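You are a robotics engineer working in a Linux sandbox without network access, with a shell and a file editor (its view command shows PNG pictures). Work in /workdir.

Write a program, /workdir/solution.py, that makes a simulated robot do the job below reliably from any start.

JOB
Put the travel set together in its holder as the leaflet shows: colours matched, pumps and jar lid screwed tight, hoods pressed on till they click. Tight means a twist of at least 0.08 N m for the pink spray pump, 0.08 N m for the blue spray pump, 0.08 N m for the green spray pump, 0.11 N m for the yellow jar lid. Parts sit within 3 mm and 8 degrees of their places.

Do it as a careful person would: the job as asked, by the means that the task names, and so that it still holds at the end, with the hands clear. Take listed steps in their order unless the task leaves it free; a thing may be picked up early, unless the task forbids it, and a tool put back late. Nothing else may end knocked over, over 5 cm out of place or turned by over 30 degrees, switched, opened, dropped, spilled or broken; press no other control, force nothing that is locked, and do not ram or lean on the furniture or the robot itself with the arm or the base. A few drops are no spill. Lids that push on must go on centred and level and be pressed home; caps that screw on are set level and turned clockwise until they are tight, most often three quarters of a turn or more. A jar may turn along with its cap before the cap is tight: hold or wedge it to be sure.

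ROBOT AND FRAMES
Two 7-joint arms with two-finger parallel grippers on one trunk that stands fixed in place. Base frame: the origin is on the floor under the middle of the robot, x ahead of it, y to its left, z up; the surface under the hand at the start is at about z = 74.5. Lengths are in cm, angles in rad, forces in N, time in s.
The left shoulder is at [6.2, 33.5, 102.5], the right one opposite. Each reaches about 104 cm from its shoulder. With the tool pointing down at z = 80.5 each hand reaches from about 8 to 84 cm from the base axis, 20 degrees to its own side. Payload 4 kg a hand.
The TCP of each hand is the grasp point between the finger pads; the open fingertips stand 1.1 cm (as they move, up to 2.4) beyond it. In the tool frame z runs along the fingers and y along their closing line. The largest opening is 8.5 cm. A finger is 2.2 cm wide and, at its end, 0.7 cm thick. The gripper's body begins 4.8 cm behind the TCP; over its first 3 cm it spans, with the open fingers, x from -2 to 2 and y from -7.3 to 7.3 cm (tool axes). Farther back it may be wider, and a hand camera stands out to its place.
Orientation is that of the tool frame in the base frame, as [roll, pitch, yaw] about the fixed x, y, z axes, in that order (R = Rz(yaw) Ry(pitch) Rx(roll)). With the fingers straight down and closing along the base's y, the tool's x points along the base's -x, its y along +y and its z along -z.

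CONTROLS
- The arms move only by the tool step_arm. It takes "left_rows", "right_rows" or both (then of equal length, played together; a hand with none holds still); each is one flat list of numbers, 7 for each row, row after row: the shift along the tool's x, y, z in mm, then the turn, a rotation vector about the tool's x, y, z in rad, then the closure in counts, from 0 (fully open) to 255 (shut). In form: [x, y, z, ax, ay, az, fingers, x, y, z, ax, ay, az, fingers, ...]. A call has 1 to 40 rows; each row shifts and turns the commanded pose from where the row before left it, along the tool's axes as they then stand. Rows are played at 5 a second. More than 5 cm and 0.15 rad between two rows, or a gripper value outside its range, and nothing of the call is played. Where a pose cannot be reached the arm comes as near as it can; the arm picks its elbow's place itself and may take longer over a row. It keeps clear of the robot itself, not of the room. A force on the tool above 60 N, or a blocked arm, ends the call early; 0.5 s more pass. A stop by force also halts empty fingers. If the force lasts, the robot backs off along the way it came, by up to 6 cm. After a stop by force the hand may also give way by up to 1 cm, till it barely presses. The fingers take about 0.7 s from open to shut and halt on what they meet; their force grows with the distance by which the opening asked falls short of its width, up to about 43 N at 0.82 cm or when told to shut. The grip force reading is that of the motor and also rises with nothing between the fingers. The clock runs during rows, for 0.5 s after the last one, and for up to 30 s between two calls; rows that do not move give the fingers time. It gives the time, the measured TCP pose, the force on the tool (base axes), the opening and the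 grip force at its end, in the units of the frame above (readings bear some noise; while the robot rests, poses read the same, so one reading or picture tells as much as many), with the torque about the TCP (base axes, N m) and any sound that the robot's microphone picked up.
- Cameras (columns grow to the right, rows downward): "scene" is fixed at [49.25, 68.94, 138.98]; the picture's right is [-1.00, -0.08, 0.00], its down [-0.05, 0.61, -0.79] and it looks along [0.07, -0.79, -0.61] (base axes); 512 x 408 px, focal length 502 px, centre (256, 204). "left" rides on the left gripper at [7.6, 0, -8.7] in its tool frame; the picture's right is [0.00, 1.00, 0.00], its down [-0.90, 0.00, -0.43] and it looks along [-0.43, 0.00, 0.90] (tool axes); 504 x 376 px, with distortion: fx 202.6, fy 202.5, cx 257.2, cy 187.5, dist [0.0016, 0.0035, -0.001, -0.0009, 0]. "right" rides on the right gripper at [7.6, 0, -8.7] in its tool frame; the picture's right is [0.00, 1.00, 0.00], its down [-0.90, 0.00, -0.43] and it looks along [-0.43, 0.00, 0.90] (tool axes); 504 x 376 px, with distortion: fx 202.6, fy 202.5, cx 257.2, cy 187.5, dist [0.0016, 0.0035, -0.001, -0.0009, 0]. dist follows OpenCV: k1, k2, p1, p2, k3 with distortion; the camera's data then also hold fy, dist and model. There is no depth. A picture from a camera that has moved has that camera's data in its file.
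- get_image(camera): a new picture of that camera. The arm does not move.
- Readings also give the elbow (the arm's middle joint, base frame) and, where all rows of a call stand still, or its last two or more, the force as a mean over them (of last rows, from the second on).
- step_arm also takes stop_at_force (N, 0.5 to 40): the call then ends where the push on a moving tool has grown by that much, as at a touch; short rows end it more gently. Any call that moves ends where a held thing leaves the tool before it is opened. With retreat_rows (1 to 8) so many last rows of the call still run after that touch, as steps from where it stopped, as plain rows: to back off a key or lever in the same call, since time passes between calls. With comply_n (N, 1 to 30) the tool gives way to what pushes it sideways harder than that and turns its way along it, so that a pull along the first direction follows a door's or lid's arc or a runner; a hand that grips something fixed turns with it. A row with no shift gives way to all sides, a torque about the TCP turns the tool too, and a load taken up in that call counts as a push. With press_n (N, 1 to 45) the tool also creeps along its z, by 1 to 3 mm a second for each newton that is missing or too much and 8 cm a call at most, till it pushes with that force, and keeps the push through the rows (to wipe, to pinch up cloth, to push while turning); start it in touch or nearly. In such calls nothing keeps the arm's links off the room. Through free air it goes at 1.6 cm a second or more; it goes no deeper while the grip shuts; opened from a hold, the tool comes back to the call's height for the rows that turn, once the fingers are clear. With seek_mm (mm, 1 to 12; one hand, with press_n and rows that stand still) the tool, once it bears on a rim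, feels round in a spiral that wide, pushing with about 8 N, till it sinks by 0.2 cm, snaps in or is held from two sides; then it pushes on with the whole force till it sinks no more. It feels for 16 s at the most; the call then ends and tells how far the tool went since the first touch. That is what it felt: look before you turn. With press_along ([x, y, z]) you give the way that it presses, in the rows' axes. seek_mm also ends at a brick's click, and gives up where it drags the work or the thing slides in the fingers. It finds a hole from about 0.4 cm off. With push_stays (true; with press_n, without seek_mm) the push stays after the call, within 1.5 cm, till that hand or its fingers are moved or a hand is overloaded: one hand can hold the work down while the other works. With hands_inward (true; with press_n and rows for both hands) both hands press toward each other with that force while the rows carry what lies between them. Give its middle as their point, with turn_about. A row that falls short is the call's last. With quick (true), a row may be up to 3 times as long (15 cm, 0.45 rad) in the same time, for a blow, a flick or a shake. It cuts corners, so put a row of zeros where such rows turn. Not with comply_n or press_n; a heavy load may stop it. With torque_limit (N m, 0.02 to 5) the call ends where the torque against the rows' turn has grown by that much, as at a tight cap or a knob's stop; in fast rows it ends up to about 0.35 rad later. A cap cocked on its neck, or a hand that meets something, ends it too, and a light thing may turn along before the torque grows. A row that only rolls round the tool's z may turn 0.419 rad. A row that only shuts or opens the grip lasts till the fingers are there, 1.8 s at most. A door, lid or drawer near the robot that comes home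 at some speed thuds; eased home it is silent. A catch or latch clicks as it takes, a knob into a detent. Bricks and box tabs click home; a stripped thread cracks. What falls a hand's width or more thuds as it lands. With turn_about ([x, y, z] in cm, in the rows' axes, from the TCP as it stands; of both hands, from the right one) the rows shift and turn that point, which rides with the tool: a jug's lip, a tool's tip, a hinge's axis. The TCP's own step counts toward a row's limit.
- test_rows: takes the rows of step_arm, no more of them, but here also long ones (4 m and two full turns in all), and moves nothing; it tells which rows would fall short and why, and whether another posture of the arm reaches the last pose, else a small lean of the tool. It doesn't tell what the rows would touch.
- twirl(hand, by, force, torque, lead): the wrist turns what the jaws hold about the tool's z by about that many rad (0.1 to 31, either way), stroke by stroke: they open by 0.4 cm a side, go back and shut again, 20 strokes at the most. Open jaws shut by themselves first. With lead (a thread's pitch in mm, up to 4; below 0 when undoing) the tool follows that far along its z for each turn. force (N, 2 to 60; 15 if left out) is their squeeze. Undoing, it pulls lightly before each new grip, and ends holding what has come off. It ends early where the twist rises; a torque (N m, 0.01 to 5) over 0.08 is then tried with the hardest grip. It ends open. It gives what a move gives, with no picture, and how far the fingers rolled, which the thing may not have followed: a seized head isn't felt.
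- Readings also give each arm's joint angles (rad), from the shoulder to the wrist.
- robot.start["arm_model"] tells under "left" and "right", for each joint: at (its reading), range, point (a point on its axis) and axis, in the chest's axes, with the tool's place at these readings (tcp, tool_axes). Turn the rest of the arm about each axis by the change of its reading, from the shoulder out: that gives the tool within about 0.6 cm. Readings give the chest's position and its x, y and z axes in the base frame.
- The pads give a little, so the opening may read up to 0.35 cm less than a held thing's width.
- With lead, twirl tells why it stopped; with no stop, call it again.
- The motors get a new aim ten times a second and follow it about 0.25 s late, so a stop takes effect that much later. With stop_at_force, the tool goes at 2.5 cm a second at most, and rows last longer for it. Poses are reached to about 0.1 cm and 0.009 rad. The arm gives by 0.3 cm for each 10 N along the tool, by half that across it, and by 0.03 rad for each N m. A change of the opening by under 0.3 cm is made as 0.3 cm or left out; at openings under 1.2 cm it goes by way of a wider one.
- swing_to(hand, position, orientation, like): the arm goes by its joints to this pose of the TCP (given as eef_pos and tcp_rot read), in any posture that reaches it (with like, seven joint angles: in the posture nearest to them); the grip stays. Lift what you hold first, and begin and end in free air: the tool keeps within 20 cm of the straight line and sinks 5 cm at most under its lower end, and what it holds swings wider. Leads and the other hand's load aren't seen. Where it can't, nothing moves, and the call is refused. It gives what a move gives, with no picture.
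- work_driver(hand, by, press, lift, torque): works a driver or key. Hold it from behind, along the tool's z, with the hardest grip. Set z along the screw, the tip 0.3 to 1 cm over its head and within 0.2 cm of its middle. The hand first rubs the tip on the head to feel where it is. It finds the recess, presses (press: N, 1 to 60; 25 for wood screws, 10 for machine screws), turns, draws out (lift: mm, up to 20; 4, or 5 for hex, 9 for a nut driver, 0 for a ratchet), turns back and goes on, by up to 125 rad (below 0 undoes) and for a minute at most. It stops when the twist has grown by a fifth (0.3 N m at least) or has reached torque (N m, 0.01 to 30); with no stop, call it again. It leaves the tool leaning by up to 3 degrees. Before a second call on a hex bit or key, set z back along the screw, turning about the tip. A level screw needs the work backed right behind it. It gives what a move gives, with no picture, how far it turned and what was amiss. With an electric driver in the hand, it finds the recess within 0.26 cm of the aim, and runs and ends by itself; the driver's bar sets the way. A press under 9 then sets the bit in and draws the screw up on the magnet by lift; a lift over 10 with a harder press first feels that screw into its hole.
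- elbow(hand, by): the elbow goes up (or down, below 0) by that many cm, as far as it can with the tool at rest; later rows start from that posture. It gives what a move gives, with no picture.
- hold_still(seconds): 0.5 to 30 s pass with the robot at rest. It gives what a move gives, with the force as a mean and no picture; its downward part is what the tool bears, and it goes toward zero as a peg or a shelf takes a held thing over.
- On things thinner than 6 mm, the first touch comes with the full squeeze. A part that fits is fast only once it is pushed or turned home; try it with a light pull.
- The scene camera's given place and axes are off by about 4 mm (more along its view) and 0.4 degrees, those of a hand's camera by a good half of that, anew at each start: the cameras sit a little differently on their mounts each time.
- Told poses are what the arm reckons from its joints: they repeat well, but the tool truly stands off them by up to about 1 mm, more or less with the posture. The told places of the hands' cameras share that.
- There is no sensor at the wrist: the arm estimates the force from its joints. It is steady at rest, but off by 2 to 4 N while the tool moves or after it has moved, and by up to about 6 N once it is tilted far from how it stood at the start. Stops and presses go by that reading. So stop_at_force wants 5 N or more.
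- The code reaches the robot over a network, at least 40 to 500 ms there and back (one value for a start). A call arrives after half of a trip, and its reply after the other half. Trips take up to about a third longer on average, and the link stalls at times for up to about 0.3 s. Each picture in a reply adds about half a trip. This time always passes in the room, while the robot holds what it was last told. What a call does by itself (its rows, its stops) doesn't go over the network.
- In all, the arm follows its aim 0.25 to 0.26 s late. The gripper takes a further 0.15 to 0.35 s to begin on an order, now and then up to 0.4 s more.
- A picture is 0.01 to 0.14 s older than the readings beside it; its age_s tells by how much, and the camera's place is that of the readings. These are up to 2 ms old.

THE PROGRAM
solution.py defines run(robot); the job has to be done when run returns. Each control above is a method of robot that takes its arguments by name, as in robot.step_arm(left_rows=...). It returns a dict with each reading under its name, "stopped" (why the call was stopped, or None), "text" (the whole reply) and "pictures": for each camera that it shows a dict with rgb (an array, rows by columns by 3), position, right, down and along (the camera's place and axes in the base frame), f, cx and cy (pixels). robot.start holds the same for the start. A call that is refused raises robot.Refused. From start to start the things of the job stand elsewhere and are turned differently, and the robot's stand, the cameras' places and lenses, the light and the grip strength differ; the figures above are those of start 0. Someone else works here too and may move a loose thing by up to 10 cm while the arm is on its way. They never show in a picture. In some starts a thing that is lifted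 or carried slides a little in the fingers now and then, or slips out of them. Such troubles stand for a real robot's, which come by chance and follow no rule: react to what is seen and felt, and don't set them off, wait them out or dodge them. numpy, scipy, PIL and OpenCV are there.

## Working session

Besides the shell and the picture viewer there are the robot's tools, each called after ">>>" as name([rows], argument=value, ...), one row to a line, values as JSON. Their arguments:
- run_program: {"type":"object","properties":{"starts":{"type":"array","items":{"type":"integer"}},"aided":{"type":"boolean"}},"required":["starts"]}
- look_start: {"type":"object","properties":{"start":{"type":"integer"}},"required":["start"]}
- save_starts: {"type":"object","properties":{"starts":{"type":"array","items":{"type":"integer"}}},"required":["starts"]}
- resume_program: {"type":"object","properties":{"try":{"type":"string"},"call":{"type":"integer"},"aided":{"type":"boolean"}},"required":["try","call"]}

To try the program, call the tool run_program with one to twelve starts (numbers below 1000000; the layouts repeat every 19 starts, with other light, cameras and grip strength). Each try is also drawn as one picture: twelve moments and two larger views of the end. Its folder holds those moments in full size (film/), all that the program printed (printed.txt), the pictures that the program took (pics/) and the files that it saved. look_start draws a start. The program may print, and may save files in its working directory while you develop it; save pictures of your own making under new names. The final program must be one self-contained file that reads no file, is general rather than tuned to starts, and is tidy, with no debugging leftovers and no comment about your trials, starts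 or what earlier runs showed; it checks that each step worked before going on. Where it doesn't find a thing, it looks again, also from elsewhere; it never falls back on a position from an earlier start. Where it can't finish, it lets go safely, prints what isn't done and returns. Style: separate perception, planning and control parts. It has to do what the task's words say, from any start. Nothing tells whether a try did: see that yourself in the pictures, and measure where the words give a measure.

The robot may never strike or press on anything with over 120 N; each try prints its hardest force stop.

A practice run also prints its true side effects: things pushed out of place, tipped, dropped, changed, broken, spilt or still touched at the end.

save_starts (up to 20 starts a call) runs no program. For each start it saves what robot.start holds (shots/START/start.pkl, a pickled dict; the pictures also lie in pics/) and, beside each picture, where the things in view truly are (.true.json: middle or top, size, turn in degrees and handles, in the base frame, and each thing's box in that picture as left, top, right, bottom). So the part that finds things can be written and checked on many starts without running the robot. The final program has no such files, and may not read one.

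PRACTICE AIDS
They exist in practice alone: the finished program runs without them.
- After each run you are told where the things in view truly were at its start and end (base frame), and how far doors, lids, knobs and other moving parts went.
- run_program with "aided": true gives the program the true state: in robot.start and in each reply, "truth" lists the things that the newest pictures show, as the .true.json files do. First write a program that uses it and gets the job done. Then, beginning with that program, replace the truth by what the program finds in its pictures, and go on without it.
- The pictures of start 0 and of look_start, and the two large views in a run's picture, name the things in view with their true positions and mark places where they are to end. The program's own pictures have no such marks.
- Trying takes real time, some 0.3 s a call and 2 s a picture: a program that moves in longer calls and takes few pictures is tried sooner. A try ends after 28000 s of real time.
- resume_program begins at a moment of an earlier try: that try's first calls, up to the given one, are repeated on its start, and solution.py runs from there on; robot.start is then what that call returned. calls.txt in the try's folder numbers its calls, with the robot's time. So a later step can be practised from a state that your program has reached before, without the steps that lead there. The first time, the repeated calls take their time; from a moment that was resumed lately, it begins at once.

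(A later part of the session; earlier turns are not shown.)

View /workdir/tmp/s0.png

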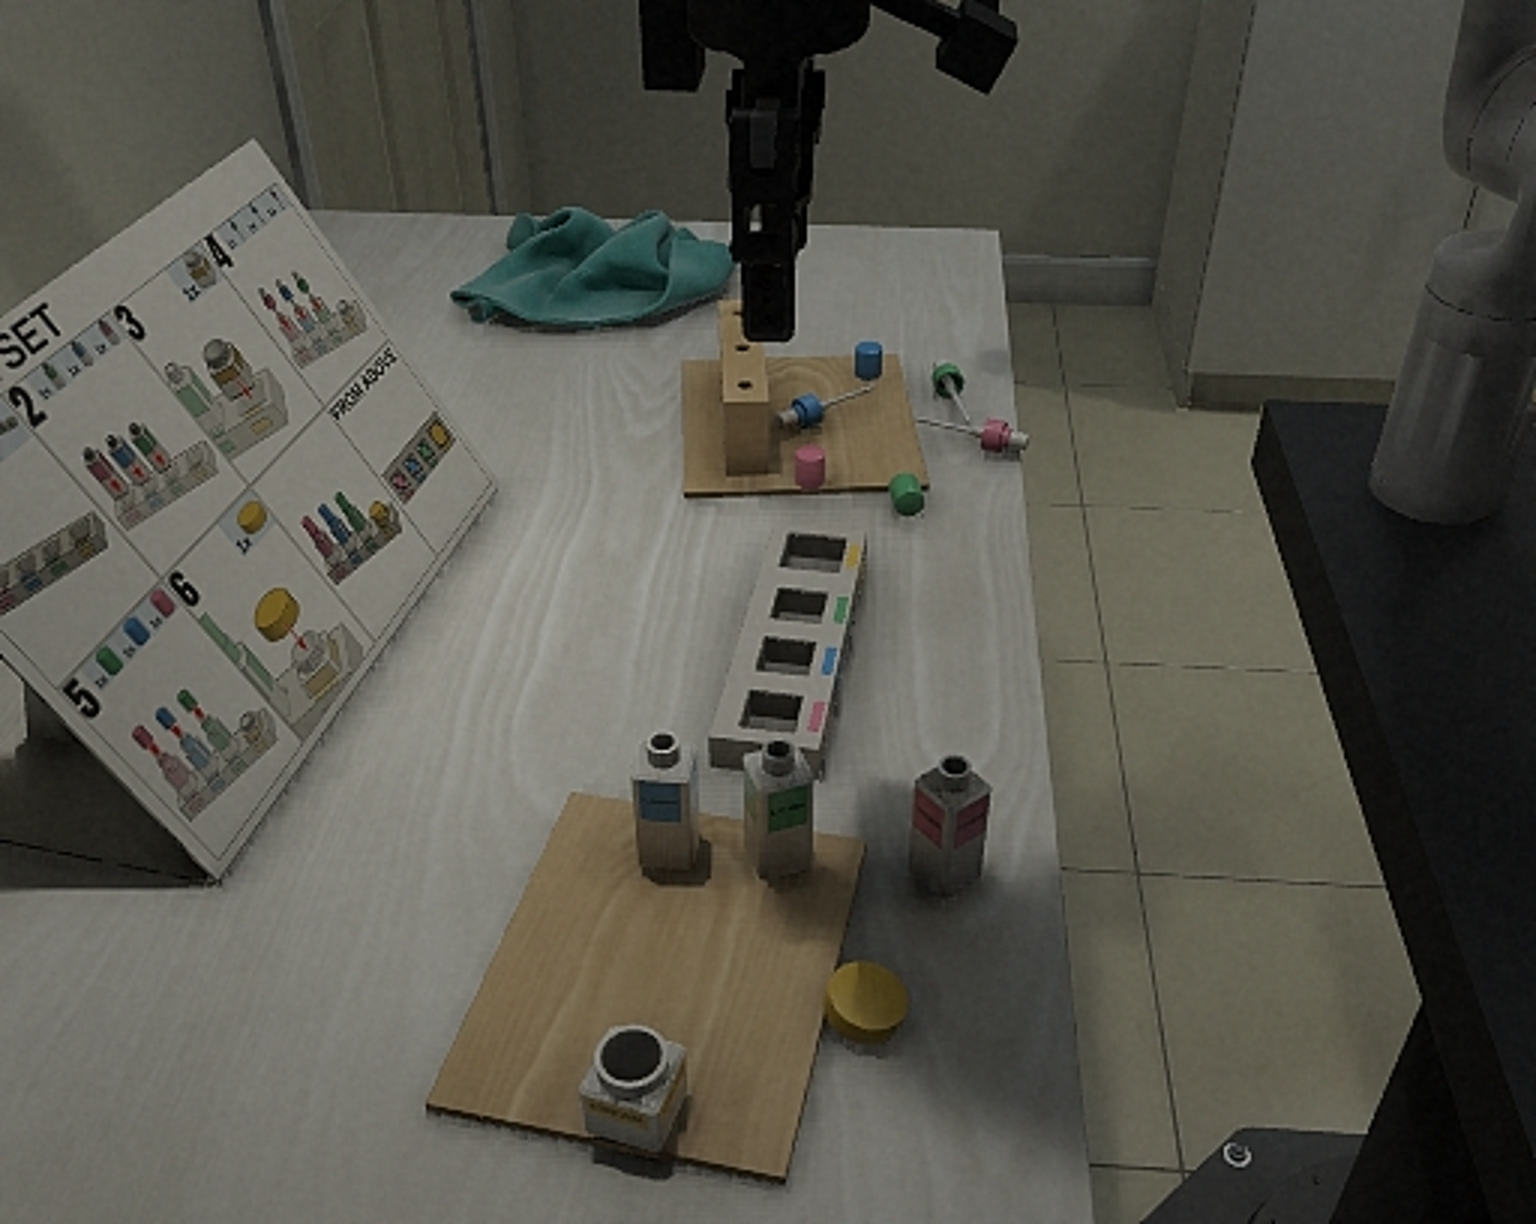

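View /workdir/tmp/sc0.png

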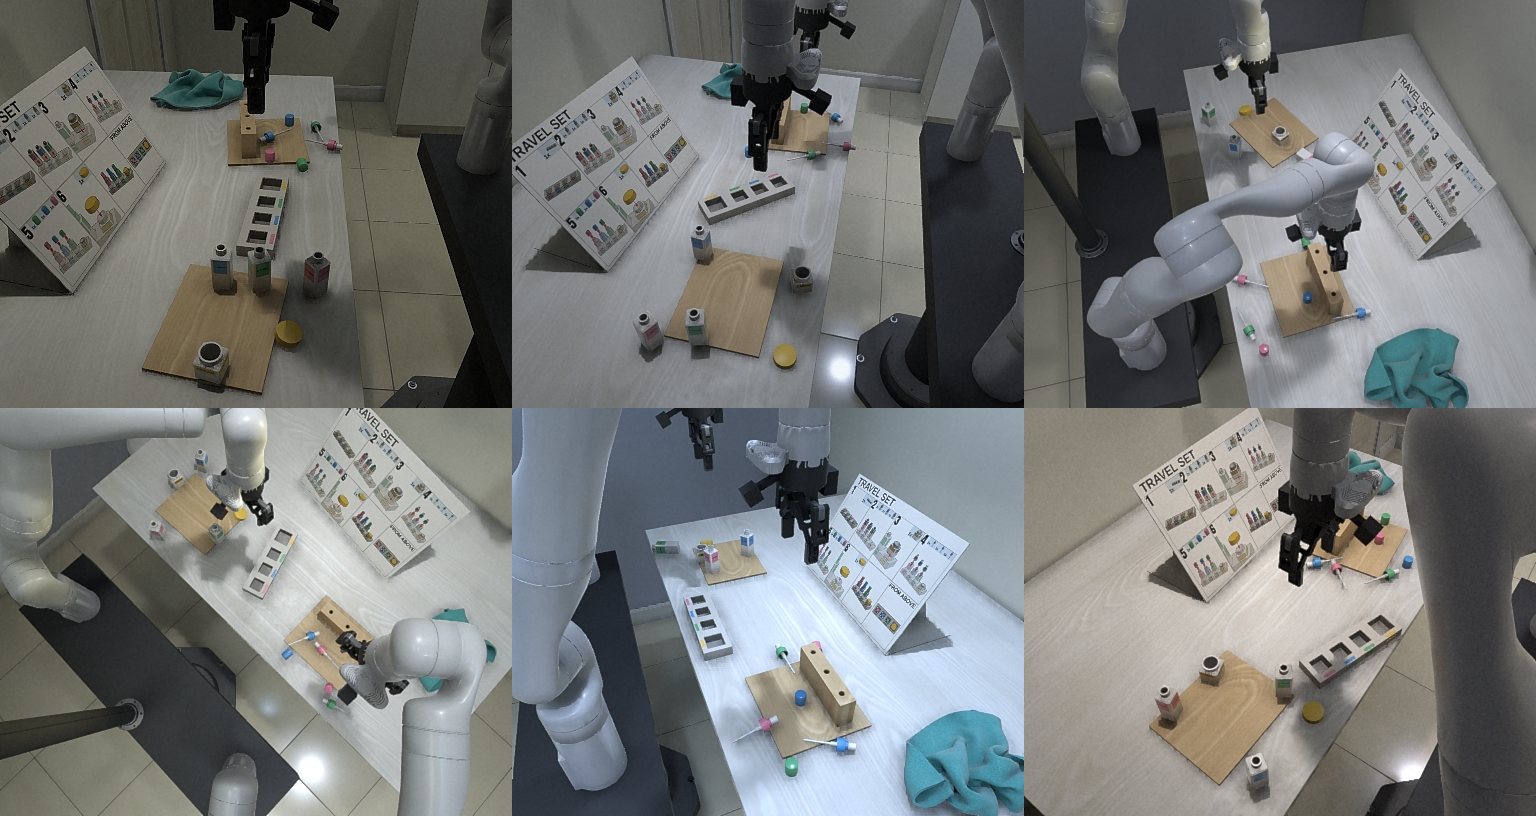

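View /workdir/tmp/sc6.png

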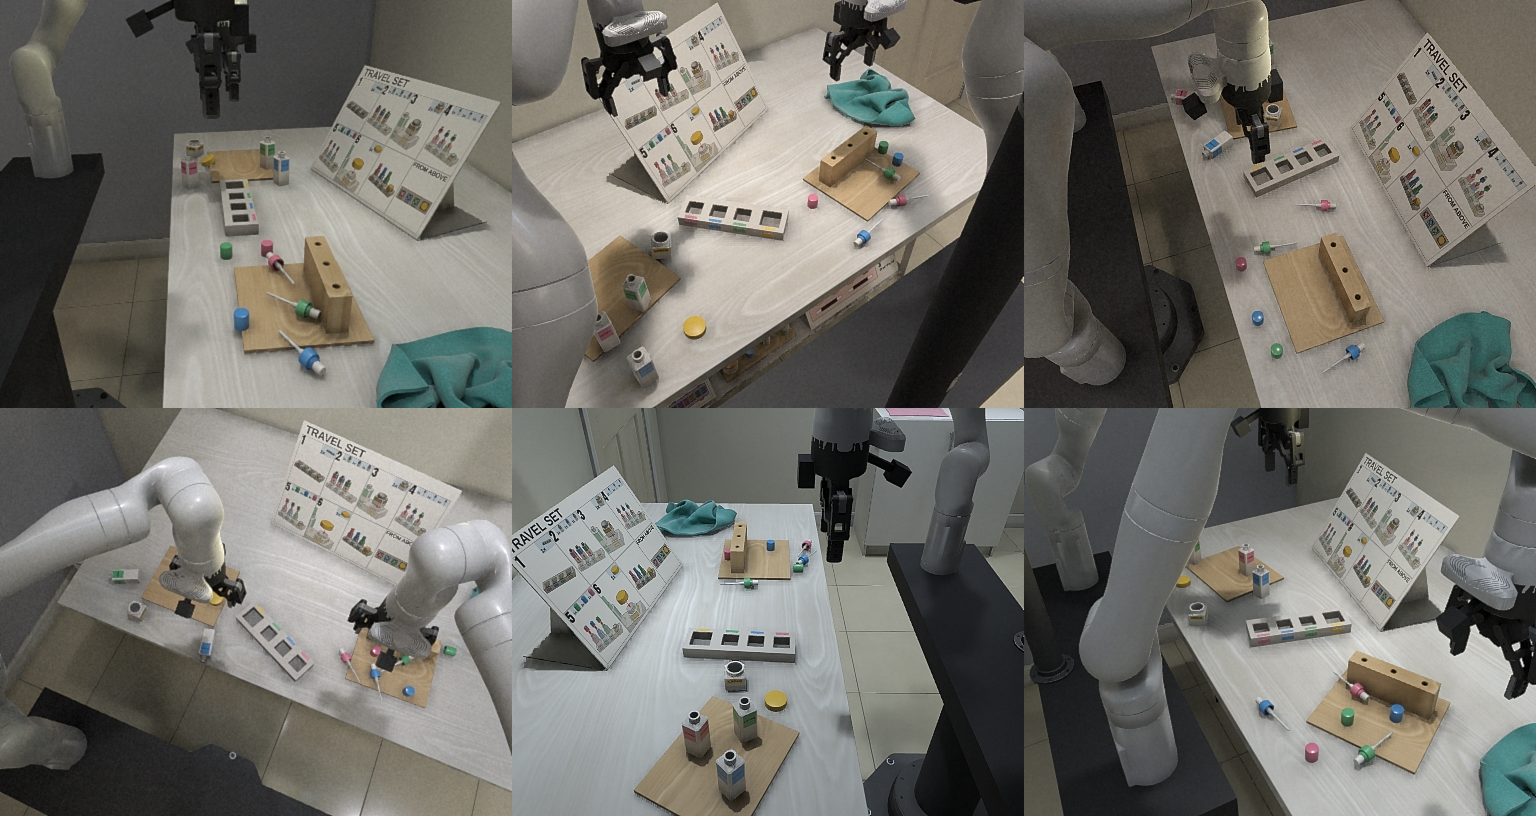

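View /workdir/tmp/sc12.png

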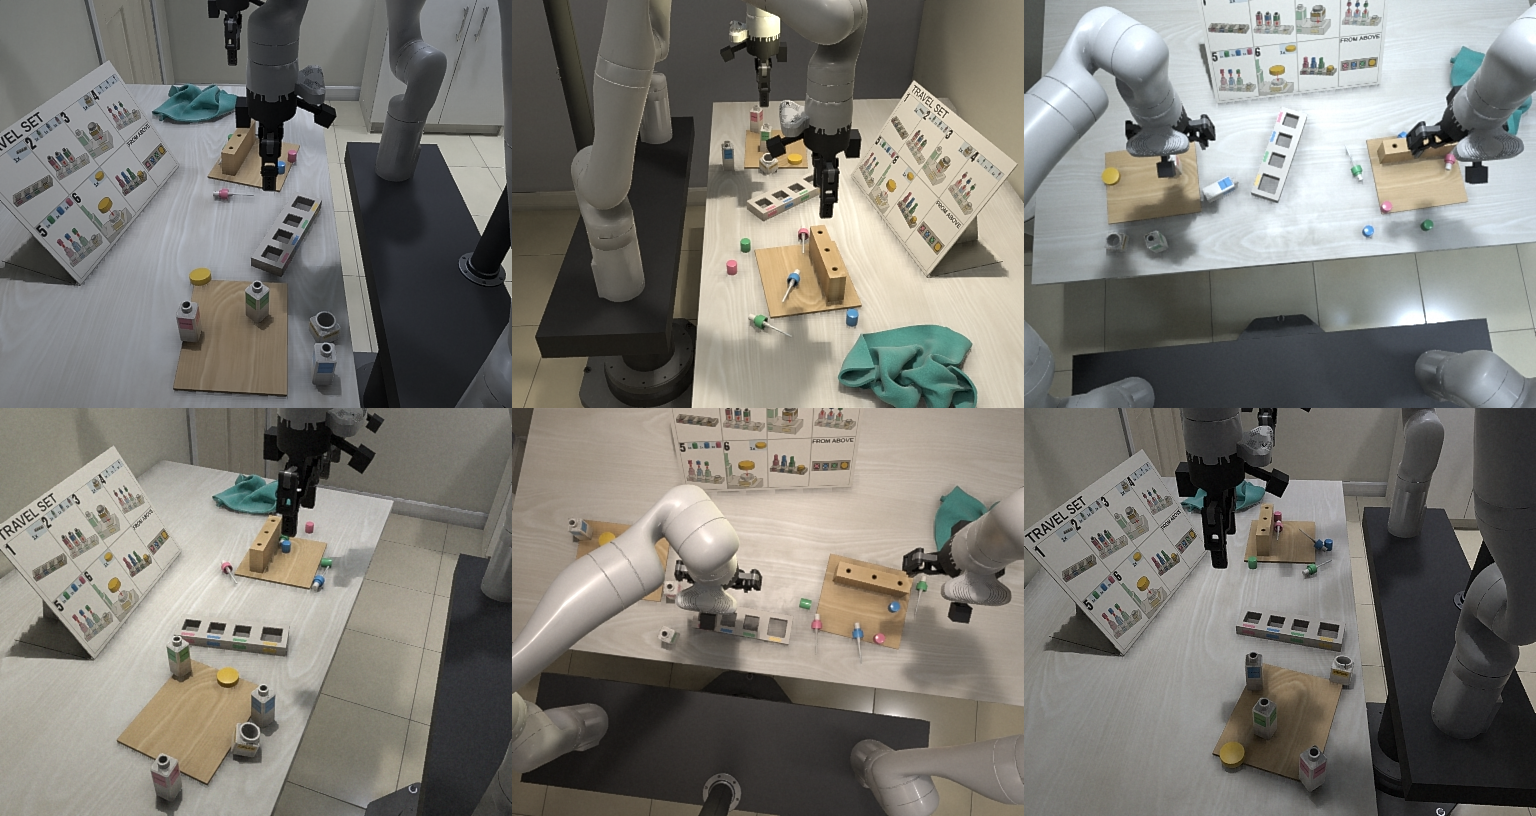

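```bash
cd /workdir; python3 -c "
import json,pickle
ab=lambda n:''.join(w[0] for w in n.split()[:1])+'-'+n.split()[-1]
for s in range(19):
    T={}
    for c in ['scene','left','right']:
        for t in json.load(open(f'shots/{s}/pics/000_{c}.true.json'))['things']: T[t['name']]=t
    d=pickle.load(open(f'shots/{s}/start.pkl','rb'))
    print('---',s,'L',d['left_eef_pos'],'R',d['right_eef_pos'],'chest',d['chest position'])
    o=[]
    for n,t in T.items():
        if 'centre' in t and 'size' in t: o.append(f\"{ab(n)} {t['centre'][0]:.0f},{t['centre'][1]:.0f},{t['centre'][2]} y{t['yaw']:.0f}\"+(f\" t{t['tilt']}\" if t['tilt'] else ''))
        else: o.append(str({k:v for k,v in t.items() if k!='box'}))
    print('; '.join(o))
"
```

```text
--- 0 L [53.93, 6.51, 109.82] R [43.32, -42.44, 106.57] chest [-0.02, 0.0, 102.49]
t-holder 54,-9,75.8 y-96; p-bottle 44,10,78.7 y131; b-bottle 60,10,79.5 y178; g-bottle 54,10,79.5 y-66; y-jar 59,27,77.4 y166; p-pump 42,-37,75.8 y-19 t90; p-hood 54,-29,76.6 y-121; b-pump 53,-39,76.6 y-66 t90; b-hood 50,-46,76.6 y-33; g-pump 43,-43,75.8 y104 t90; g-hood 47,-27,75.7 y-169 t90; y-lid 48,20,75.6 y31 t12; p-rack 56,-38,78.2 y-83; b-board 59,18,74.9 y-98
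--- 1 L [51.49, 17.34, 103.82] R [50.42, -20.29, 99.89] chest [-0.01, 0.01, 102.47]
t-holder 60,1,75.8 y42; p-bottle 67,41,78.7 y-31; b-bottle 65,20,79.5 y-5; g-bottle 59,39,79.5 y-72; y-jar 43,23,76.6 y-69; p-pump 41,-25,75.8 y-1 t90; p-hood 59,-41,76.6 y-169; b-pump 45,-41,75.8 y-133 t90; b-hood 64,-16,75.8 y172; g-pump 50,-18,75.8 y123 t90; g-hood 53,-41,76.6 y-178; y-lid 43,39,75.1 y80; p-rack 54,-31,78.2 y-86; b-board 56,29,74.9 y-90; t-leaflet 90,7,87.8 y-97
--- 2 L [43.91, 13.74, 104.61] R [50.71, -28.84, 99.25] chest [-0.0, -0.01, 102.48]
t-holder 52,4,75.8 y-1; p-bottle 59,12,76.1 y-145 t90; b-bottle 38,21,78.7 y153; g-bottle 33,35,78.7 y-146; y-jar 52,23,77.4 y30; p-pump 34,-22,75.8 y-29 t90; p-hood 33,-40,75.8 y-47; b-pump 56,-36,75.8 y178 t90; b-hood 47,-30,76.6 y104; g-pump 30,-32,75.8 y16 t90; g-hood 51,-14,75.7 y177 t90; y-lid 44,37,75.7 y10 t18; p-rack 47,-26,78.2 y-86; b-board 51,27,74.9 y-65; {'name': 'teal face towel', 'centre': [66.5, -54.0, 76.5], 'corners': [[53.1, -55.6, 76.9], [72.7, -63.8, 75.9], [79.6, -48.2, 75.3], [59.5, -45.6, 76.6]], 'top_z': 80.8, 'own_corners': [[72.7, -63.8, 75.9], [59.8, -54.0, 74.8], [59.3, -55.2, 78.6], [76.9, -44.8, 74.8]], 'lies_open': 0.32}; t-leaflet 83,-3,87.8 y-79
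--- 3 L [53.32, 10.38, 100.99] R [43.54, -32.53, 106.8] chest [-0.01, -0.03, 102.48]
t-holder 55,3,75.8 y17; p-bottle 37,33,78.7 y33; b-bottle 63,41,78.7 y115; g-bottle 49,20,79.5 y93; y-jar 53,43,77.1 y-10 t12; p-pump 46,-29,76.6 y-4 t90; p-hood 40,-35,76.1 y-111 t26; b-pump 44,-20,76.6 y-113 t90; b-hood 38,-20,75.7 y84 t90; g-pump 37,-41,75.8 y-164 t90; g-hood 57,-37,76.6 y-49; y-lid 59,20,75.8 y144 t21; p-rack 50,-27,78.2 y-89; b-board 51,30,74.9 y-88; t-leaflet 87,-6,87.8 y-97
--- 4 L [42.4, 17.86, 108.88] R [46.52, -28.06, 108.84] chest [-0.01, -0.01, 102.48]
t-holder 34,-3,75.8 y-91; p-bottle 42,20,79.5 y-156; b-bottle 55,25,79.5 y-145; g-bottle 32,38,76.1 y-23 t90; y-jar 41,28,77.4 y176; p-pump 34,-38,75.9 y-176 t75; p-hood 56,-22,75.7 y-18 t90; b-pump 46,-45,75.8 y149 t90; b-hood 45,-34,76.6 y46; g-pump 47,-22,75.8 y-90 t90; g-hood 38,-47,75.8 y57; y-lid 45,36,75.8 y142 t20; p-rack 46,-34,78.2 y-90; b-board 48,25,74.9 y-92
--- 5 L [45.49, 7.01, 105.23] R [49.31, -45.14, 109.48] chest [-0.0, -0.0, 102.46]
t-holder 40,-3,75.8 y-108; p-bottle 60,30,79.5 y15; b-bottle 40,31,78.7 y-32; g-bottle 46,14,79.5 y36; y-jar 60,19,77.4 y-162; p-pump 53,-20,75.8 y50 t90; p-hood 51,-36,76.6 y-149; b-pump 58,-22,75.8 y-129 t90; b-hood 41,-33,75.8 y121; g-pump 44,-25,75.8 y60 t90; g-hood 53,-44,76.6 y172; y-lid 38,15,75.1 y160; p-rack 55,-34,78.2 y-84; b-board 53,24,74.9 y-92; {'name': 'teal face towel', 'centre': [71.6, -58.9, 76.5], 'corners': [[58.1, -60.5, 76.9], [77.7, -68.8, 75.9], [84.6, -53.1, 75.3], [64.5, -50.6, 76.6]], 'top_z': 80.8, 'own_corners': [[77.7, -68.8, 75.9], [64.8, -59.0, 74.8], [64.3, -60.2, 78.6], [81.9, -49.8, 74.8]], 'lies_open': 0.32}
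--- 6 L [52.79, 13.02, 99.01] R [45.87, -29.22, 107.51] chest [0.0, 0.0, 102.5]
t-holder 52,2,75.8 y89; p-bottle 42,17,78.7 y-149; b-bottle 65,16,78.7 y-160; g-bottle 63,25,79.5 y119; y-jar 44,40,76.6 y-33; p-pump 57,-25,76.6 y-72 t90; p-hood 56,-17,75.8 y24; b-pump 56,-44,75.8 y116 t90; b-hood 49,-37,76.6 y-120; g-pump 57,-35,76.6 y138 t90; g-hood 48,-17,75.8 y106; y-lid 47,31,75.9 y152 t23; b-board 56,29,74.9 y-90; p-rack 58,-32,78.2 y-92; t-leaflet 90,6,87.8 y-73
--- 7 L [54.2, 3.97, 109.08] R [48.49, -39.77, 101.46] chest [-0.02, -0.01, 102.48]
t-holder 48,-9,75.8 y-138; p-bottle 37,25,79.5 y-180; b-bottle 28,23,78.7 y-86; g-bottle 41,17,79.5 y-52; y-jar 50,8,77.0 y-27 t10; p-pump 30,-44,75.7 y162 t88; p-hood 42,-26,75.8 y-116; b-pump 28,-30,75.8 y-80 t90; b-hood 40,-50,76.6 y106; g-pump 40,-45,76.6 y11 t90; g-hood 45,-51,76.6 y163; y-lid 31,11,75.1 y-31; p-rack 42,-41,78.2 y-80; {'name': 'teal face towel', 'centre': [61.5, -64.0, 76.5], 'corners': [[48.1, -65.6, 76.9], [67.7, -73.8, 75.9], [74.6, -58.2, 75.3], [54.5, -55.6, 76.6]], 'top_z': 80.8, 'own_corners': [[67.7, -73.8, 75.9], [54.8, -64.0, 74.8], [54.3, -65.2, 78.6], [71.9, -54.8, 74.8]], 'lies_open': 0.32}; b-board 47,21,74.9 y-73; t-leaflet 78,-16,87.8 y-69
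--- 8 L [51.51, 17.25, 103.74] R [43.33, -15.62, 106.55] chest [-0.0, 0.01, 102.48]
t-holder 57,-2,75.8 y-171; p-bottle 38,29,76.1 y-117 t90; b-bottle 41,10,76.1 y26 t90; g-bottle 63,37,78.7 y109; y-jar 58,14,77.4 y-119; p-pump 58,-14,75.8 y-112 t90; p-hood 37,-23,75.8 y-105; b-pump 50,-48,75.8 y-77 t90; b-hood 37,-36,75.8 y-147; g-pump 46,-21,75.8 y-10 t90; g-hood 38,-43,75.8 y-48; y-lid 59,23,75.9 y-18; b-board 55,22,74.9 y-95; p-rack 52,-34,78.2 y-90
--- 9 L [44.94, 9.55, 105.12] R [48.58, -24.31, 107.23] chest [-0.0, -0.0, 102.48]
t-holder 50,-4,75.8 y65; p-bottle 64,21,79.5 y6; b-bottle 42,12,76.1 y14 t90; g-bottle 51,42,76.1 y-130 t90; y-jar 43,34,76.6 y179; p-pump 51,-24,75.8 y-132 t90; p-hood 57,-29,76.6 y95; b-pump 49,-32,76.6 y-120 t90; b-hood 50,-40,76.6 y97; g-pump 56,-35,76.6 y118 t90; g-hood 65,-47,75.7 y-176 t89; y-lid 55,16,75.9 y-54; p-rack 58,-34,78.2 y-88; b-board 56,24,74.9 y-90
--- 10 L [43.5, 14.93, 107.42] R [39.88, -22.9, 109.83] chest [-0.01, -0.0, 102.47]
t-holder 58,2,75.8 y-4; p-bottle 64,28,79.5 y-117; b-bottle 58,36,79.5 y-135; g-bottle 56,25,79.5 y120; y-jar 59,12,76.6 y-176; p-pump 43,-40,75.8 y66 t90; p-hood 64,-34,76.6 y101; b-pump 42,-35,75.8 y-126 t90; b-hood 52,-40,76.6 y-132; g-pump 60,-21,75.7 y94 t88; g-hood 45,-29,75.7 y89 t89; y-lid 51,17,75.1 y79; b-board 60,30,74.9 y-117; p-rack 56,-35,78.2 y-90
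--- 11 L [45.48, -6.82, 109.9] R [45.71, -61.81, 102.28] chest [-0.01, 0.01, 102.48]
t-holder 46,-14,75.8 y-15; p-bottle 46,14,79.5 y15; b-bottle 45,4,78.7 y-161; g-bottle 36,26,79.5 y123; y-jar 27,1,76.6 y63; p-pump 45,-36,76.6 y98 t90; p-hood 31,-45,75.8 y-107; b-pump 29,-34,75.8 y-81 t90; b-hood 49,-46,76.6 y-48; g-pump 41,-50,75.8 y13 t90; g-hood 40,-42,76.6 y-136; y-lid 30,18,75.1 y-70; {'name': 'teal face towel', 'centre': [61.5, -69.0, 76.5], 'corners': [[48.1, -70.6, 76.9], [67.7, -78.8, 75.9], [74.6, -63.2, 75.3], [54.5, -60.6, 76.6]], 'top_z': 80.8, 'own_corners': [[67.7, -78.8, 75.9], [54.8, -69.0, 74.8], [54.3, -70.2, 78.6], [71.9, -59.8, 74.8]], 'lies_open': 0.32}; p-rack 47,-43,78.2 y-61; t-leaflet 75,-4,87.8 y-99; b-board 43,17,74.9 y-81
--- 12 L [37.64, 1.31, 99.13] R [47.09, -41.46, 101.35] chest [0.01, 0.0, 102.46]
t-holder 33,-8,75.8 y-113; p-bottle 50,18,79.5 y175; b-bottle 28,24,78.7 y92; g-bottle 39,14,79.5 y51; y-jar 27,16,76.6 y27; p-pump 46,-20,75.8 y-90 t90; p-hood 32,-35,76.6 y135; b-pump 43,-45,76.6 y75 t90; b-hood 35,-30,76.6 y-139; g-pump 50,-35,76.6 y167 t90; g-hood 48,-42,76.6 y-171; y-lid 50,6,75.7 y110 t15; p-rack 42,-35,78.2 y-105; b-board 43,17,74.9 y-91; {'name': 'teal face towel', 'centre': [61.6, -63.9, 76.5], 'corners': [[48.1, -65.5, 76.9], [67.7, -73.8, 75.9], [74.6, -58.1, 75.3], [54.5, -55.6, 76.6]], 'top_z': 80.8, 'own_corners': [[67.7, -73.8, 75.9], [54.8, -64.0, 74.8], [54.3, -65.2, 78.6], [71.9, -54.8, 74.8]], 'lies_open': 0.32}; t-leaflet 77,-15,87.8 y-107
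--- 13 L [37.56, 1.0, 102.45] R [45.98, -43.43, 103.75] chest [0.01, -0.0, 102.48]
t-holder 44,-3,75.8 y36; p-bottle 37,33,79.5 y-28; b-bottle 28,13,78.7 y-174; g-bottle 39,21,79.5 y79; y-jar 39,11,77.2 y-52 t16; p-pump 46,-21,75.8 y-96 t90; p-hood 29,-30,75.8 y-127; b-pump 42,-37,76.6 y-107 t90; b-hood 53,-46,75.8 y-21; g-pump 37,-47,75.8 y-35 t90; g-hood 32,-22,75.8 y69; y-lid 47,15,75.9 y147; p-rack 45,-33,78.2 y-83; {'name': 'teal face towel', 'centre': [61.6, -58.9, 76.5], 'corners': [[48.1, -60.5, 76.9], [67.7, -68.8, 75.9], [74.6, -53.1, 75.3], [54.5, -50.6, 76.6]], 'top_z': 80.8, 'own_corners': [[67.7, -68.8, 75.9], [54.8, -59.0, 74.8], [54.3, -60.2, 78.6], [71.9, -49.8, 74.8]], 'lies_open': 0.32}; b-board 42,23,74.9 y-93; t-leaflet 76,-11,87.8 y-77
--- 14 L [51.92, 16.07, 102.75] R [45.3, -30.07, 108.14] chest [-0.0, 0.0, 102.47]
t-holder 59,-3,75.8 y157; p-bottle 57,22,79.5 y91; b-bottle 51,11,76.1 y114 t90; g-bottle 39,26,78.7 y107; y-jar 40,36,76.6 y167; p-pump 56,-45,76.6 y-38 t90; p-hood 43,-27,76.6 y-175; b-pump 61,-35,76.6 y-74 t90; b-hood 38,-22,75.8 y-100; g-pump 55,-21,75.8 y106 t90; g-hood 38,-36,75.8 y-125; y-lid 56,38,75.9 y-21; b-board 55,28,74.9 y-87; p-rack 52,-36,78.2 y-86
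--- 15 L [44.45, 11.61, 109.24] R [48.76, -24.25, 102.02] chest [0.01, -0.01, 102.49]
t-holder 58,7,75.8 y-168; p-bottle 54,42,78.7 y177; b-bottle 45,24,78.7 y156; g-bottle 64,20,79.5 y72; y-jar 46,31,77.1 y-159 t16; p-pump 68,-13,75.8 y44 t90; p-hood 56,-41,75.8 y169; b-pump 47,-20,75.8 y-4 t90; b-hood 59,-28,76.6 y-110; g-pump 61,-34,76.6 y3 t90; g-hood 47,-26,75.7 y103 t90; y-lid 54,18,75.9 y88; p-rack 58,-25,78.2 y-86; b-board 56,28,74.9 y-95
--- 16 L [37.46, 3.41, 102.72] R [42.59, -33.87, 108.49] chest [0.01, 0.0, 102.49]
t-holder 34,0,75.8 y-93; p-bottle 39,17,78.7 y-177; b-bottle 51,41,79.5 y96; g-bottle 28,17,78.7 y75; y-jar 30,42,76.6 y-138; p-pump 33,-17,76.6 y166 t90; p-hood 34,-32,76.6 y-6; b-pump 32,-27,76.6 y-171 t90; b-hood 42,-35,76.6 y-15; g-pump 46,-41,75.8 y-99 t90; g-hood 40,-14,75.7 y-6 t89; y-lid 50,36,75.9 y-30; p-rack 43,-28,78.2 y-97; b-board 45,32,74.9 y-90; {'name': 'teal face towel', 'centre': [61.6, -53.9, 76.5], 'corners': [[48.1, -55.5, 76.9], [67.7, -63.8, 75.9], [74.6, -48.1, 75.3], [54.5, -45.6, 76.6]], 'top_z': 80.8, 'own_corners': [[67.7, -63.8, 75.9], [54.8, -54.0, 74.8], [54.3, -55.2, 78.6], [71.9, -44.8, 74.8]], 'lies_open': 0.32}; t-leaflet 77,0,87.8 y-81
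--- 17 L [47.41, 26.59, 106.7] R [43.86, -13.87, 105.0] chest [-0.0, 0.0, 102.48]
t-holder 38,12,75.8 y169; p-bottle 33,47,79.5 y-143; b-bottle 44,28,79.5 y-85; g-bottle 41,38,79.5 y154; y-jar 27,25,77.1 y-14 t15; p-pump 43,-26,76.6 y1 t90; p-hood 43,-34,76.6 y-16; b-pump 33,-21,77.3 y-148 t117; b-hood 28,-21,75.8 y143; g-pump 31,-11,75.8 y-140 t90; g-hood 48,-12,75.8 y-83; y-lid 46,44,75.9 y100; p-rack 42,-24,78.2 y-90; b-board 38,35,74.9 y-105; t-leaflet 76,-1,87.8 y-105
--- 18 L [53.74, 7.54, 104.01] R [49.78, -43.15, 109.11] chest [-0.0, -0.0, 102.47]
t-holder 58,-12,75.8 y68; p-bottle 62,8,79.5 y171; b-bottle 60,34,76.1 y-165 t90; g-bottle 44,13,78.7 y56; y-jar 70,27,76.6 y-26; p-pump 48,-37,75.9 y134 t75; p-hood 53,-33,75.7 y-180 t89; b-pump 48,-48,75.8 y-1 t90; b-hood 58,-31,75.8 y60; g-pump 58,-45,76.6 y33 t90; g-hood 53,-51,76.6 y-18; y-lid 47,20,75.7 y-103 t18; b-board 56,14,74.9 y-90; p-rack 60,-46,78.2 y-90
```

```bash
cd /workdir; mkdir -p dev; cat > dev/base.py <<'EOF'
import numpy as np, time, pickle
from scipy.spatial.transform import Rotation as Rot
def rpy(r): return Rot.from_euler('xyz', r).as_matrix()
def down(yaw_deg, tilt_deg=0):
    """tool pointing down, tool x toward yaw; tilt about tool y"""
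    a=np.radians(yaw_deg)
    x=np.array([np.cos(a),np.sin(a),0]); z=np.array([0,0,-1.]); y=np.cross(z,x)
    return np.column_stack([x,y,z])@Rot.from_rotvec([0,np.radians(tilt_deg),0]).as_matrix()
class Bot:
    def __init__(s, robot):
        s.r=robot; s.last=robot.start; s.g={'left':0,'right':0}; s.log=[]
    def pose(s,h): return np.array(s.last[h+'_eef_pos'],float), rpy(s.last[h+'_tcp_rot'])
    def call(s,name,**kw):
        t=time.time(); r=getattr(s.r,name)(**kw)
        if 'left_eef_pos' in r: s.last=r
        return r
    def rows(s,h,p,R,step=4.0,astep=0.14,g=None):
        p0,R0=s.pose(h); rv=Rot.from_matrix(R0.T@R).as_rotvec()
        n=int(max(1,np.ceil(np.linalg.norm(p-p0)/step),np.ceil(np.linalg.norm(rv)/astep)))
        out=[]; Rc=R0; dR=Rot.from_rotvec(rv/n).as_matrix()
        for i in range(n):
            out+=list(Rc.T@(p-p0)/n*10)+list(rv/n)+[s.g[h] if g is None else g]; Rc=Rc@dR
        return [float(v) for v in out]
    def move(s,h,p,R=None,step=4.0,astep=0.14,**kw):
        p=np.array(p,float)
        if R is None: R=s.pose(h)[1]
        rows=s.rows(h,p,R,step,astep)
        for i in range(0,len(rows),280):
            r=s.call('step_arm',**{h+'_rows':rows[i:i+280]},**kw)
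            if r['stopped']: print('STOP',r['stopped']); break
        p1,R1=s.pose(h)
        print('move',h,np.round(p,1),'err',np.round(p1-p,2),round(Rot.from_matrix(R1.T@R).magnitude(),3),'F',r[h+'_force'],'t',r['clock'])
        return r
    def grip(s,h,g,n=1):
        s.g[h]=g
        r=s.call('step_arm',**{h+'_rows':[0,0,0,0,0,0,g]*n})
        print('grip',h,g,'gap',r[h+'_finger_gap'],'force',r[h+'_gripper_force'],'t',r['clock'])
        return r
    def pic(s,c,tag=''):
        r=s.r.get_image(camera=c)
        s.log.append(dict(tag=tag,cam=c,pic=r['pictures'][c],truth=r.get('truth'),read={k:v for k,v in s.last.items() if k not in('pictures','truth','text')}))
        return r
    def save(s,name='log.pkl'): pickle.dump(s.log,open(name,'wb'))
EOF
cat > dev/e1.py <<'EOF'
def run(robot):
    b=Bot(robot)
    import os; print(os.getcwd(), os.cpu_count(), dir(robot))
    print(robot.start.keys()); print(str(robot.start['truth'])[:600])
    t=time.time(); r=b.move('left',[55,15,100],down(180)); print(time.time()-t, r.keys(), r['pictures'].keys()); print(r['text'])
    t=time.time(); r=b.pic('left'); print(time.time()-t, r.keys()); print(r['text'])
    print(robot.test_rows(left_rows=[0,0,100,0,0,0,0, 0,0,0,0,0,3,0, 900,0,0,0,0,0,0]))
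    # leaflet
    b.move('left',[62,0,100],down(180,-30)); b.pic('left','leaf1')
    b.move('left',[62,0,100],down(180,0))
    b.move('left',[55,-9,88],down(180)); b.pic('left','holder')
    b.move('left',[55,-9,82],down(180)); b.pic('left','holder')
    b.move('left',[55,-9,92],down(180))
    b.move('left',[54,10,90],down(180)); b.pic('left','bottles')
    b.move('left',[56,24,85],down(180)); b.pic('left','jar')
    for g in [50,100,150,200,230,255,200,100,0]:
        b.grip('left',g)
        if g in(150,255): b.pic('left','g%d'%g)
    b.move('right',[45,-39,84],down(180)); b.pic('right','pumps')
    b.move('right',[48,-29,84],down(180)); b.pic('right','hoods')
    b.save()
EOF
cat dev/base.py dev/e1.py > solution.py
```

```text
(no output)
```

>>> run_program(starts=[0], aided=true)

```text
start 0: the program ran to its end; ended at 32 s after 30 calls; force stops 0; side effects: none; picture: runs/002_start0/film.png
truly, at the start (base frame, cm): travel set holder middle [54.0, -9.0, 75.8], turned -96.0 degrees; pink travel bottle middle [44.2, 9.8, 78.7], turned 131.0 degrees; blue travel bottle middle [59.9, 9.9, 79.5], turned 178.0 degrees; green travel bottle middle [53.6, 10.0, 79.5], turned -66.0 degrees; yellow travel jar middle [59.2, 26.9, 77.4], turned 166.0 degrees; pink spray pump middle [41.7, -36.8, 75.8], turned -19.0 degrees; pink pump hood middle [54.1, -29.2, 76.6], turned -121.0 degrees; blue spray pump middle [53.2, -38.8, 76.6], turned -66.0 degrees; blue pump hood middle [50.1, -46.3, 76.6], turned -33.0 degrees; green spray pump middle [42.8, -42.7, 75.8], turned 104.0 degrees; green pump hood middle [46.6, -27.1, 75.7], turned -169.0 degrees; yellow jar lid middle [48.4, 19.9, 75.6], turned 31.0 degrees; pump rack middle [55.6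, -38.5, 78.2], turned -83.0 degrees; bottle board middle [59.1, 17.8, 74.9], turned -98.0 degrees
truly, at the end (base frame, cm): travel set holder middle [54.0, -9.0, 75.8], turned -96.0 degrees; pink travel bottle middle [44.2, 9.8, 78.7], turned 131.0 degrees; blue travel bottle middle [59.9, 9.9, 79.5], turned 178.0 degrees; green travel bottle middle [53.6, 10.0, 79.5], turned -66.0 degrees; yellow travel jar middle [59.2, 26.9, 77.4], turned 166.0 degrees; pink spray pump middle [41.7, -36.8, 75.8], turned -19.0 degrees; pink pump hood middle [54.1, -29.2, 76.6], turned -121.0 degrees; blue spray pump middle [53.2, -38.8, 76.6], turned -66.0 degrees; blue pump hood middle [50.1, -46.3, 76.6], turned -33.0 degrees; green spray pump middle [42.8, -42.7, 75.8], turned 104.0 degrees; green pump hood middle [46.6, -27.1, 75.7], turned -169.0 degrees; yellow jar lid middle [48.4, 19.9, 75.6], turned 31.0 degrees; bottle board middle [59.1, 17.8, 74.9], turned -98.0 degrees; pump rack middle [55.6, -38.5, 78.2], turned -83.0 degrees
oot_top_z': [75.3, 83.7]}, {'name': 'yellow travel jar', 'centre': [59.2, 26.9, 77.4], 'size': [4.0, 4.0, 4.3], 'yaw': 166.0, 'tilt': 0, 'foot_top_z': [75.3, 79.6]}, {'name': 'pink spray pump', 'centre': [41.7, -36.8, 75.8], 'size': [2.6, 2.6, 9.7], 'yaw': -19.0, 'tilt': 90, 'foot_top_z': [74.5, 77.1]}, {'name': 'pink pump hood', 'centre': [54.1, -29.2, 76.6], 'size': [2.4, 2.4, 2.6], 'yaw': -121.0, 'tilt': 0, 'foot_top_z': [75.3, 77.9]}, {'name': 'blue spray pump', 'centre': [53.2, -38.8, 76.6], 'size': [2.6, 2.6, 9.7], 'yaw': -66.0, 'tilt': 90, 'foot_top_z': [75.3, 77.9]}, {'name': 'blue pump hood', 'centre': [50.1, -46.3, 76.6], 'size': [2.4, 2.4, 2.6], 'yaw': -33.0, 'tilt': 0, 'foot_top_z': [75.3, 77.9]}, {'name': 'green spray pump',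 'centre': [42.8, -42.7, 75.8], 'size': [2.6, 2.6, 9.7], 'yaw': 104.0, 'tilt': 90, 'foot_top_z': [74.5, 77.1]}, {'name': 'green pump hood', 'centre': [46.6, -27.1, 75.7], 'size': [2.4, 2.4, 2.6], 'yaw': -169.0, 'tilt': 90, 'foot_top_z': [74.0, 77.3]}, {'name': 'yellow jar lid', 'centre': [48.4, 19.9, 75.6], 'size': [4.2, 4.2, 1.3], 'yaw': 31.0, 'tilt': 12, 'foot_top_z': [74.3, 76.8]}, {'name': 'bottle board', 'centre': [59.1, 17.8, 74.9], 'size': [22.0, 18.0, 0.8], 'yaw': -98.0, 'tilt': 0, 'foot_top_z': [74.5, 75.3]}, {'name': 'pump rack', 'centre': [55.6, -38.5, 78.2], 'size': [21.0, 19.0, 7.4], 'yaw': -83.0, 'tilt': 0, 'foot_top_z': [74.5, 81.9]}], 'pictures': {}}
move left [ 62.   0. 100.] err [ 0.08  0.   -0.05] 0.009 F [-0.2, 2.0, 0.2] t 3.6
move left [ 62.   0. 100.] err [-0.01 -0.02  0.15] 0.007 F [1.4, 1.4, 0.5] t 5.4
move left [55. -9. 88.] err [ 0.   -0.01 -0.16] 0.004 F [0.4, 1.5, -0.5] t 7.1
move left [55. -9. 82.] err [-0.03  0.03  0.03] 0.002 F [0.8, 1.8, 0.4] t 8.4
move left [55. -9. 92.] err [-0.02 -0.02 -0.01] 0.004 F [1.4, 0.8, 0.2] t 9.9
move left [54. 10. 90.] err [-0.09 -0.02  0.01] 0.007 F [-0.1, 0.0, 1.4] t 11.6
move left [56. 24. 85.] err [-0.06  0.09  0.04] 0.004 F [-0.3, 1.8, 0.6] t 13.4
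grip left 50 gap 6.83 force 0.0 t 15.2
grip left 100 gap 5.24 force 0.1 t 16.5
grip left 150 gap 3.53 force 0.2 t 17.8
grip left 200 gap 1.85 force 0.1 t 19.3
grip left 230 gap 0.87 force 0.0 t 20.6
grip left 255 gap 0.0 force 34.9 t 21.9
grip left 200 gap 1.79 force 0.1 t 23.5
grip left 100 gap 5.21 force 0.0 t 24.9
grip left 0 gap 8.48 force 0.0 t 26.4
move right [ 45. -39.  84.] err [0.   0.11 0.08] 0.002 F [0.9, 0.2, 0.3] t 29.1
move right [ 48. -29.  84.] err [-0.03 -0.14 -0.06] 0.002 F [1.4, 0.7, 0.1] t 31.4
```

```bash
cd /workdir; ls -R runs/002_start0 | head -60; cut -c1-700 runs/002_start0/printed.txt | head -60; cat runs/002_start0/calls.txt | cut -c1-150 | head
```

```text
runs/002_start0:
calls.txt
film
film.png
log.pkl
pics
printed.txt
solution.py

runs/002_start0/film:
00_0s.png
01_5s.png
02_5s.png
03_12s.png
04_12s.png
05_18s.png
06_18s.png
07_23s.png
08_23s.png
09_29s.png
10_29s.png
11_32s.png

runs/002_start0/pics:
000_left.json
000_left.png
000_right.json
000_right.png
000_scene.json
000_scene.png
002_left.json
002_left.png
005_left.json
005_left.png
009_left.json
009_left.png
011_left.json
011_left.png
015_left.json
015_left.png
017_left.json
017_left.png
022_left.json
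022_left.png
026_left.json
026_left.png
033_right.json
033_right.png
035_right.json
035_right.png
/workdir/runs/002_start0 2 ['Refused', '__class__', '__copy__', '__deepcopy__', '__delattr__', '__dict__', '__dir__', '__doc__', '__eq__', '__firstlineno__', '__format__', '__ge__', '__getattr__', '__getattribute__', '__getstate__', '__gt__', '__hash__', '__init__', '__init_subclass__', '__le__', '__lt__', '__module__', '__ne__', '__new__', '__reduce__', '__reduce_ex__', '__repr__', '__setattr__', '__sizeof__', '__static_attributes__', '__str__', '__subclasshook__', '__weakref__', '_answer', '_n', 'start']
dict_keys(['stopped', 'text', 'clock', 'left_eef_pos', 'left_tcp_rot', 'left_force', 'left_torque', 'left_finger_gap', 'left_gripper_force', 'left_joint angles', 'left_elbow', 'right_eef_pos', 'right_tcp_rot', 'right_force', 'right_torque', 'right_finger_gap', 'right_gripper_force', 'right_joint angles', 'right_elbow', 'chest position', 'chest axes', 'truth', 'pictures', 'arm_model'])
[{'name': 'travel set holder', 'centre': [54.0, -9.0, 75.8], 'size': [23.2, 6.8, 2.6], 'yaw': -96.0, 'tilt': 0, 'foot_top_z': [74.5, 77.1]}, {'name': 'pink travel bottle', 'centre': [44.2, 9.8, 78.7], 'size': [3.2, 3.2, 8.4], 'yaw': 131.0, 'tilt': 0, 'foot_top_z': [74.5, 82.9]}, {'name': 'blue travel bottle', 'centre': [59.9, 9.9, 79.5], 'size': [3.2, 3.2, 8.4], 'yaw': 178.0, 'tilt': 0, 'foot_top_z': [75.3, 83.7]}, {'name': 'green travel bottle', 'centre': [53.6, 10.0, 79.5], 'size': [3.2, 3.2, 8.4], 'yaw': -66.0, 'tilt': 0, 'foot_top_z': [75.3, 83.7]}, {'name': 'yellow travel jar', 'centre': 
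move left [ 55.  15. 100.] err [-0.03 -0.02  0.  ] 0.002 F [0.8, 1.2, 0.7] t 1.4
1.2993316650390625 dict_keys(['stopped', 'text', 'clock', 'left_eef_pos', 'left_tcp_rot', 'left_force', 'left_torque', 'left_finger_gap', 'left_gripper_force', 'left_joint angles', 'left_elbow', 'right_eef_pos', 'right_tcp_rot', 'right_force', 'right_torque', 'right_finger_gap', 'right_gripper_force', 'right_joint angles', 'right_elbow', "left joints allow a turn about the tool's z of", 'chest position', 'chest axes', 'truth', 'pictures']) dict_keys([])
clock: 1.4
left_eef_pos: [54.97, 14.98, 100.0]
left_tcp_rot: [-3.14, 0.0, 3.141]
left_force: [0.8, 1.2, 0.7]
left_torque: [-0.16, 0.01, 0.02]
left_finger_gap: 8.51
left_gripper_force: 0.1
left_joint angles: [0.143, 0.572, -0.365, 1.264, 0.197, 1.34, 2.642]
left_elbow: [28.39, 30.28, 138.01]
right_eef_pos: [43.29, -42.47, 106.56]
right_tcp_rot: [-3.142, 0.0, 3.141]
right_force: [0.5, -0.7, -0.2]
right_torque: [0.09, 0.14, 0.02]
right_finger_gap: 8.51
right_gripper_force: 0.0
right_joint angles: [0.588, 0.272, 1.1, 1.616, -0.246, 1.403, -2.604]
right_elbow: [16.3, -27.2, 142.9]
left joints allow a turn about the tool's z of: [0.873, -6.283]
chest position: [-0.03, 0.0, 102.49]
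chest axes: [[1.0, 0.0, 0.0001], [0.0, 1.0, 0.0], [-0.0001, 0.0, 1.0]]
0.5606894493103027 dict_keys(['stopped', 'text', 'taken', 'truth', 'pictures'])
taken
{'stopped': None, 'text': 'left hand would fall short: row 2, 3 (row 2: joint 6, 7 at its end (1 is at the shoulder); short by 0.1 cm and 1.798 rad; no clear posture reaches the last pose from here)', 'left hand would fall short': 'row 2, 3 (row 2: joint 6, 7 at its end (1 is at the shoulder); short by 0.1 cm and 1.798 rad; no clear posture reaches the last pose from here)', 'truth': [{'name': 'travel set holder', 'centre': [54.0, -9.0, 75.8], 'size': [23.2, 6.8, 2.6], 'yaw': -96.0, 'tilt': 0, 'foot_top_z': [74.5, 77.1]}, {'name': 'pink travel bottle', 'centre': [44.2, 9.8, 78.7], 'size': [3.2, 3.2, 8.4], 'yaw': 131.0, 'tilt': 0, 'foot_top_z': [74.5, 82.9]}, {'name': 'blue travel bottle', 'c
move left [ 62.   0. 100.] err [ 0.08  0.   -0.05] 0.009 F [-0.2, 2.0, 0.2] t 3.6
move left [ 62.   0. 100.] err [-0.01 -0.02  0.15] 0.007 F [1.4, 1.4, 0.5] t 5.4
move left [55. -9. 88.] err [ 0.   -0.01 -0.16] 0.004 F [0.4, 1.5, -0.5] t 7.1
move left [55. -9. 82.] err [-0.03  0.03  0.03] 0.002 F [0.8, 1.8, 0.4] t 8.4
move left [55. -9. 92.] err [-0.02 -0.02 -0.01] 0.004 F [1.4, 0.8, 0.2] t 9.9
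move left [54. 10. 90.] err [-0.09 -0.02  0.01] 0.007 F [-0.1, 0.0, 1.4] t 11.6
move left [56. 24. 85.] err [-0.06  0.09  0.04] 0.004 F [-0.3, 1.8, 0.6] t 13.4
grip left 50 gap 6.83 force 0.0 t 15.2
grip left 100 gap 5.24 force 0.1 t 16.5
grip left 150 gap 3.53 force 0.2 t 17.8
grip left 200 gap 1.85 force 0.1 t 19.3
grip left 230 gap 0.87 force 0.0 t 20.6
grip left 255 gap 0.0 force 34.9 t 21.9
grip left 200 gap 1.79 force 0.1 t 23.5
grip left 100 gap 5.21 force 0.0 t 24.9
grip left 0 gap 8.48 force 0.0 t 26.4
move right [ 45. -39.  84.] err [0.   0.11 0.08] 0.002 F [0.9, 0.2, 0.3] t 29.1
move right [ 48. -29.  84.] err [-0.03 -0.14 -0.06] 0.002 F [1.4, 0.7, 0.1] t 31.4
1 1.4 s step_arm
2 1.6 s get_image
3 1.9 s test_rows
4 3.6 s step_arm
5 3.7 s get_image
6 5.4 s step_arm
7 7.1 s step_arm
8 7.2 s get_image
9 8.4 s step_arm
10 8.6 s get_image
```

```bash
cd /workdir; cat > dev/view.py <<'EOF'
import sys, pickle, numpy as np, cv2
from PIL import Image
def sheet(ims, out, cols=2, scale=1.0, labels=None):
    ims=[cv2.resize(np.ascontiguousarray(i),None,fx=scale,fy=scale,interpolation=cv2.INTER_CUBIC if scale>=1 else cv2.INTER_AREA) if scale!=1 else i.copy() for i in ims]
    H=max(i.shape[0] for i in ims); W=max(i.shape[1] for i in ims)
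    rows=(len(ims)+cols-1)//cols
    S=np.zeros((rows*H,cols*W,3),np.uint8)
    for k,i in enumerate(ims):
        if i.ndim==2: i=np.dstack([i]*3)
        i=np.ascontiguousarray(i)
        if labels: cv2.putText(i,str(labels[k]),(3,14),cv2.FONT_HERSHEY_SIMPLEX,0.45,(255,255,0),1,cv2.LINE_AA)
        S[k//cols*H:k//cols*H+i.shape[0],k%cols*W:k%cols*W+i.shape[1]]=i
    Image.fromarray(S).save(out)
def load(p): return np.array(Image.open(p).convert('RGB'))
if __name__=='__main__':
    out=sys.argv[1]; cols=int(sys.argv[2]); sc=float(sys.argv[3])
    sheet([load(p) for p in sys.argv[4:]],out,cols,sc,[p.split('/')[-1] for p in sys.argv[4:]])
EOF
P=runs/002_start0/pics; python3 dev/view.py tmp/a.png 3 1.0 $P/005_left.png $P/009_left.png $P/011_left.png $P/015_left.png $P/017_left.png $P/022_left.png $P/026_left.png $P/033_right.png $P/035_right.png
python3 -c "
import pickle,sys; sys.path.insert(0,'dev')
from view import *
d=pickle.load(open('shots/9/start.pkl','rb'))['pictures']['scene']['rgb'][0:190,250:480]
e=pickle.load(open('shots/3/start.pkl','rb'))['pictures']['scene']['rgb'][0:190,270:500]
sheet([d,e],'tmp/b.png',2,3.5)"
```

```text
(no output)
```

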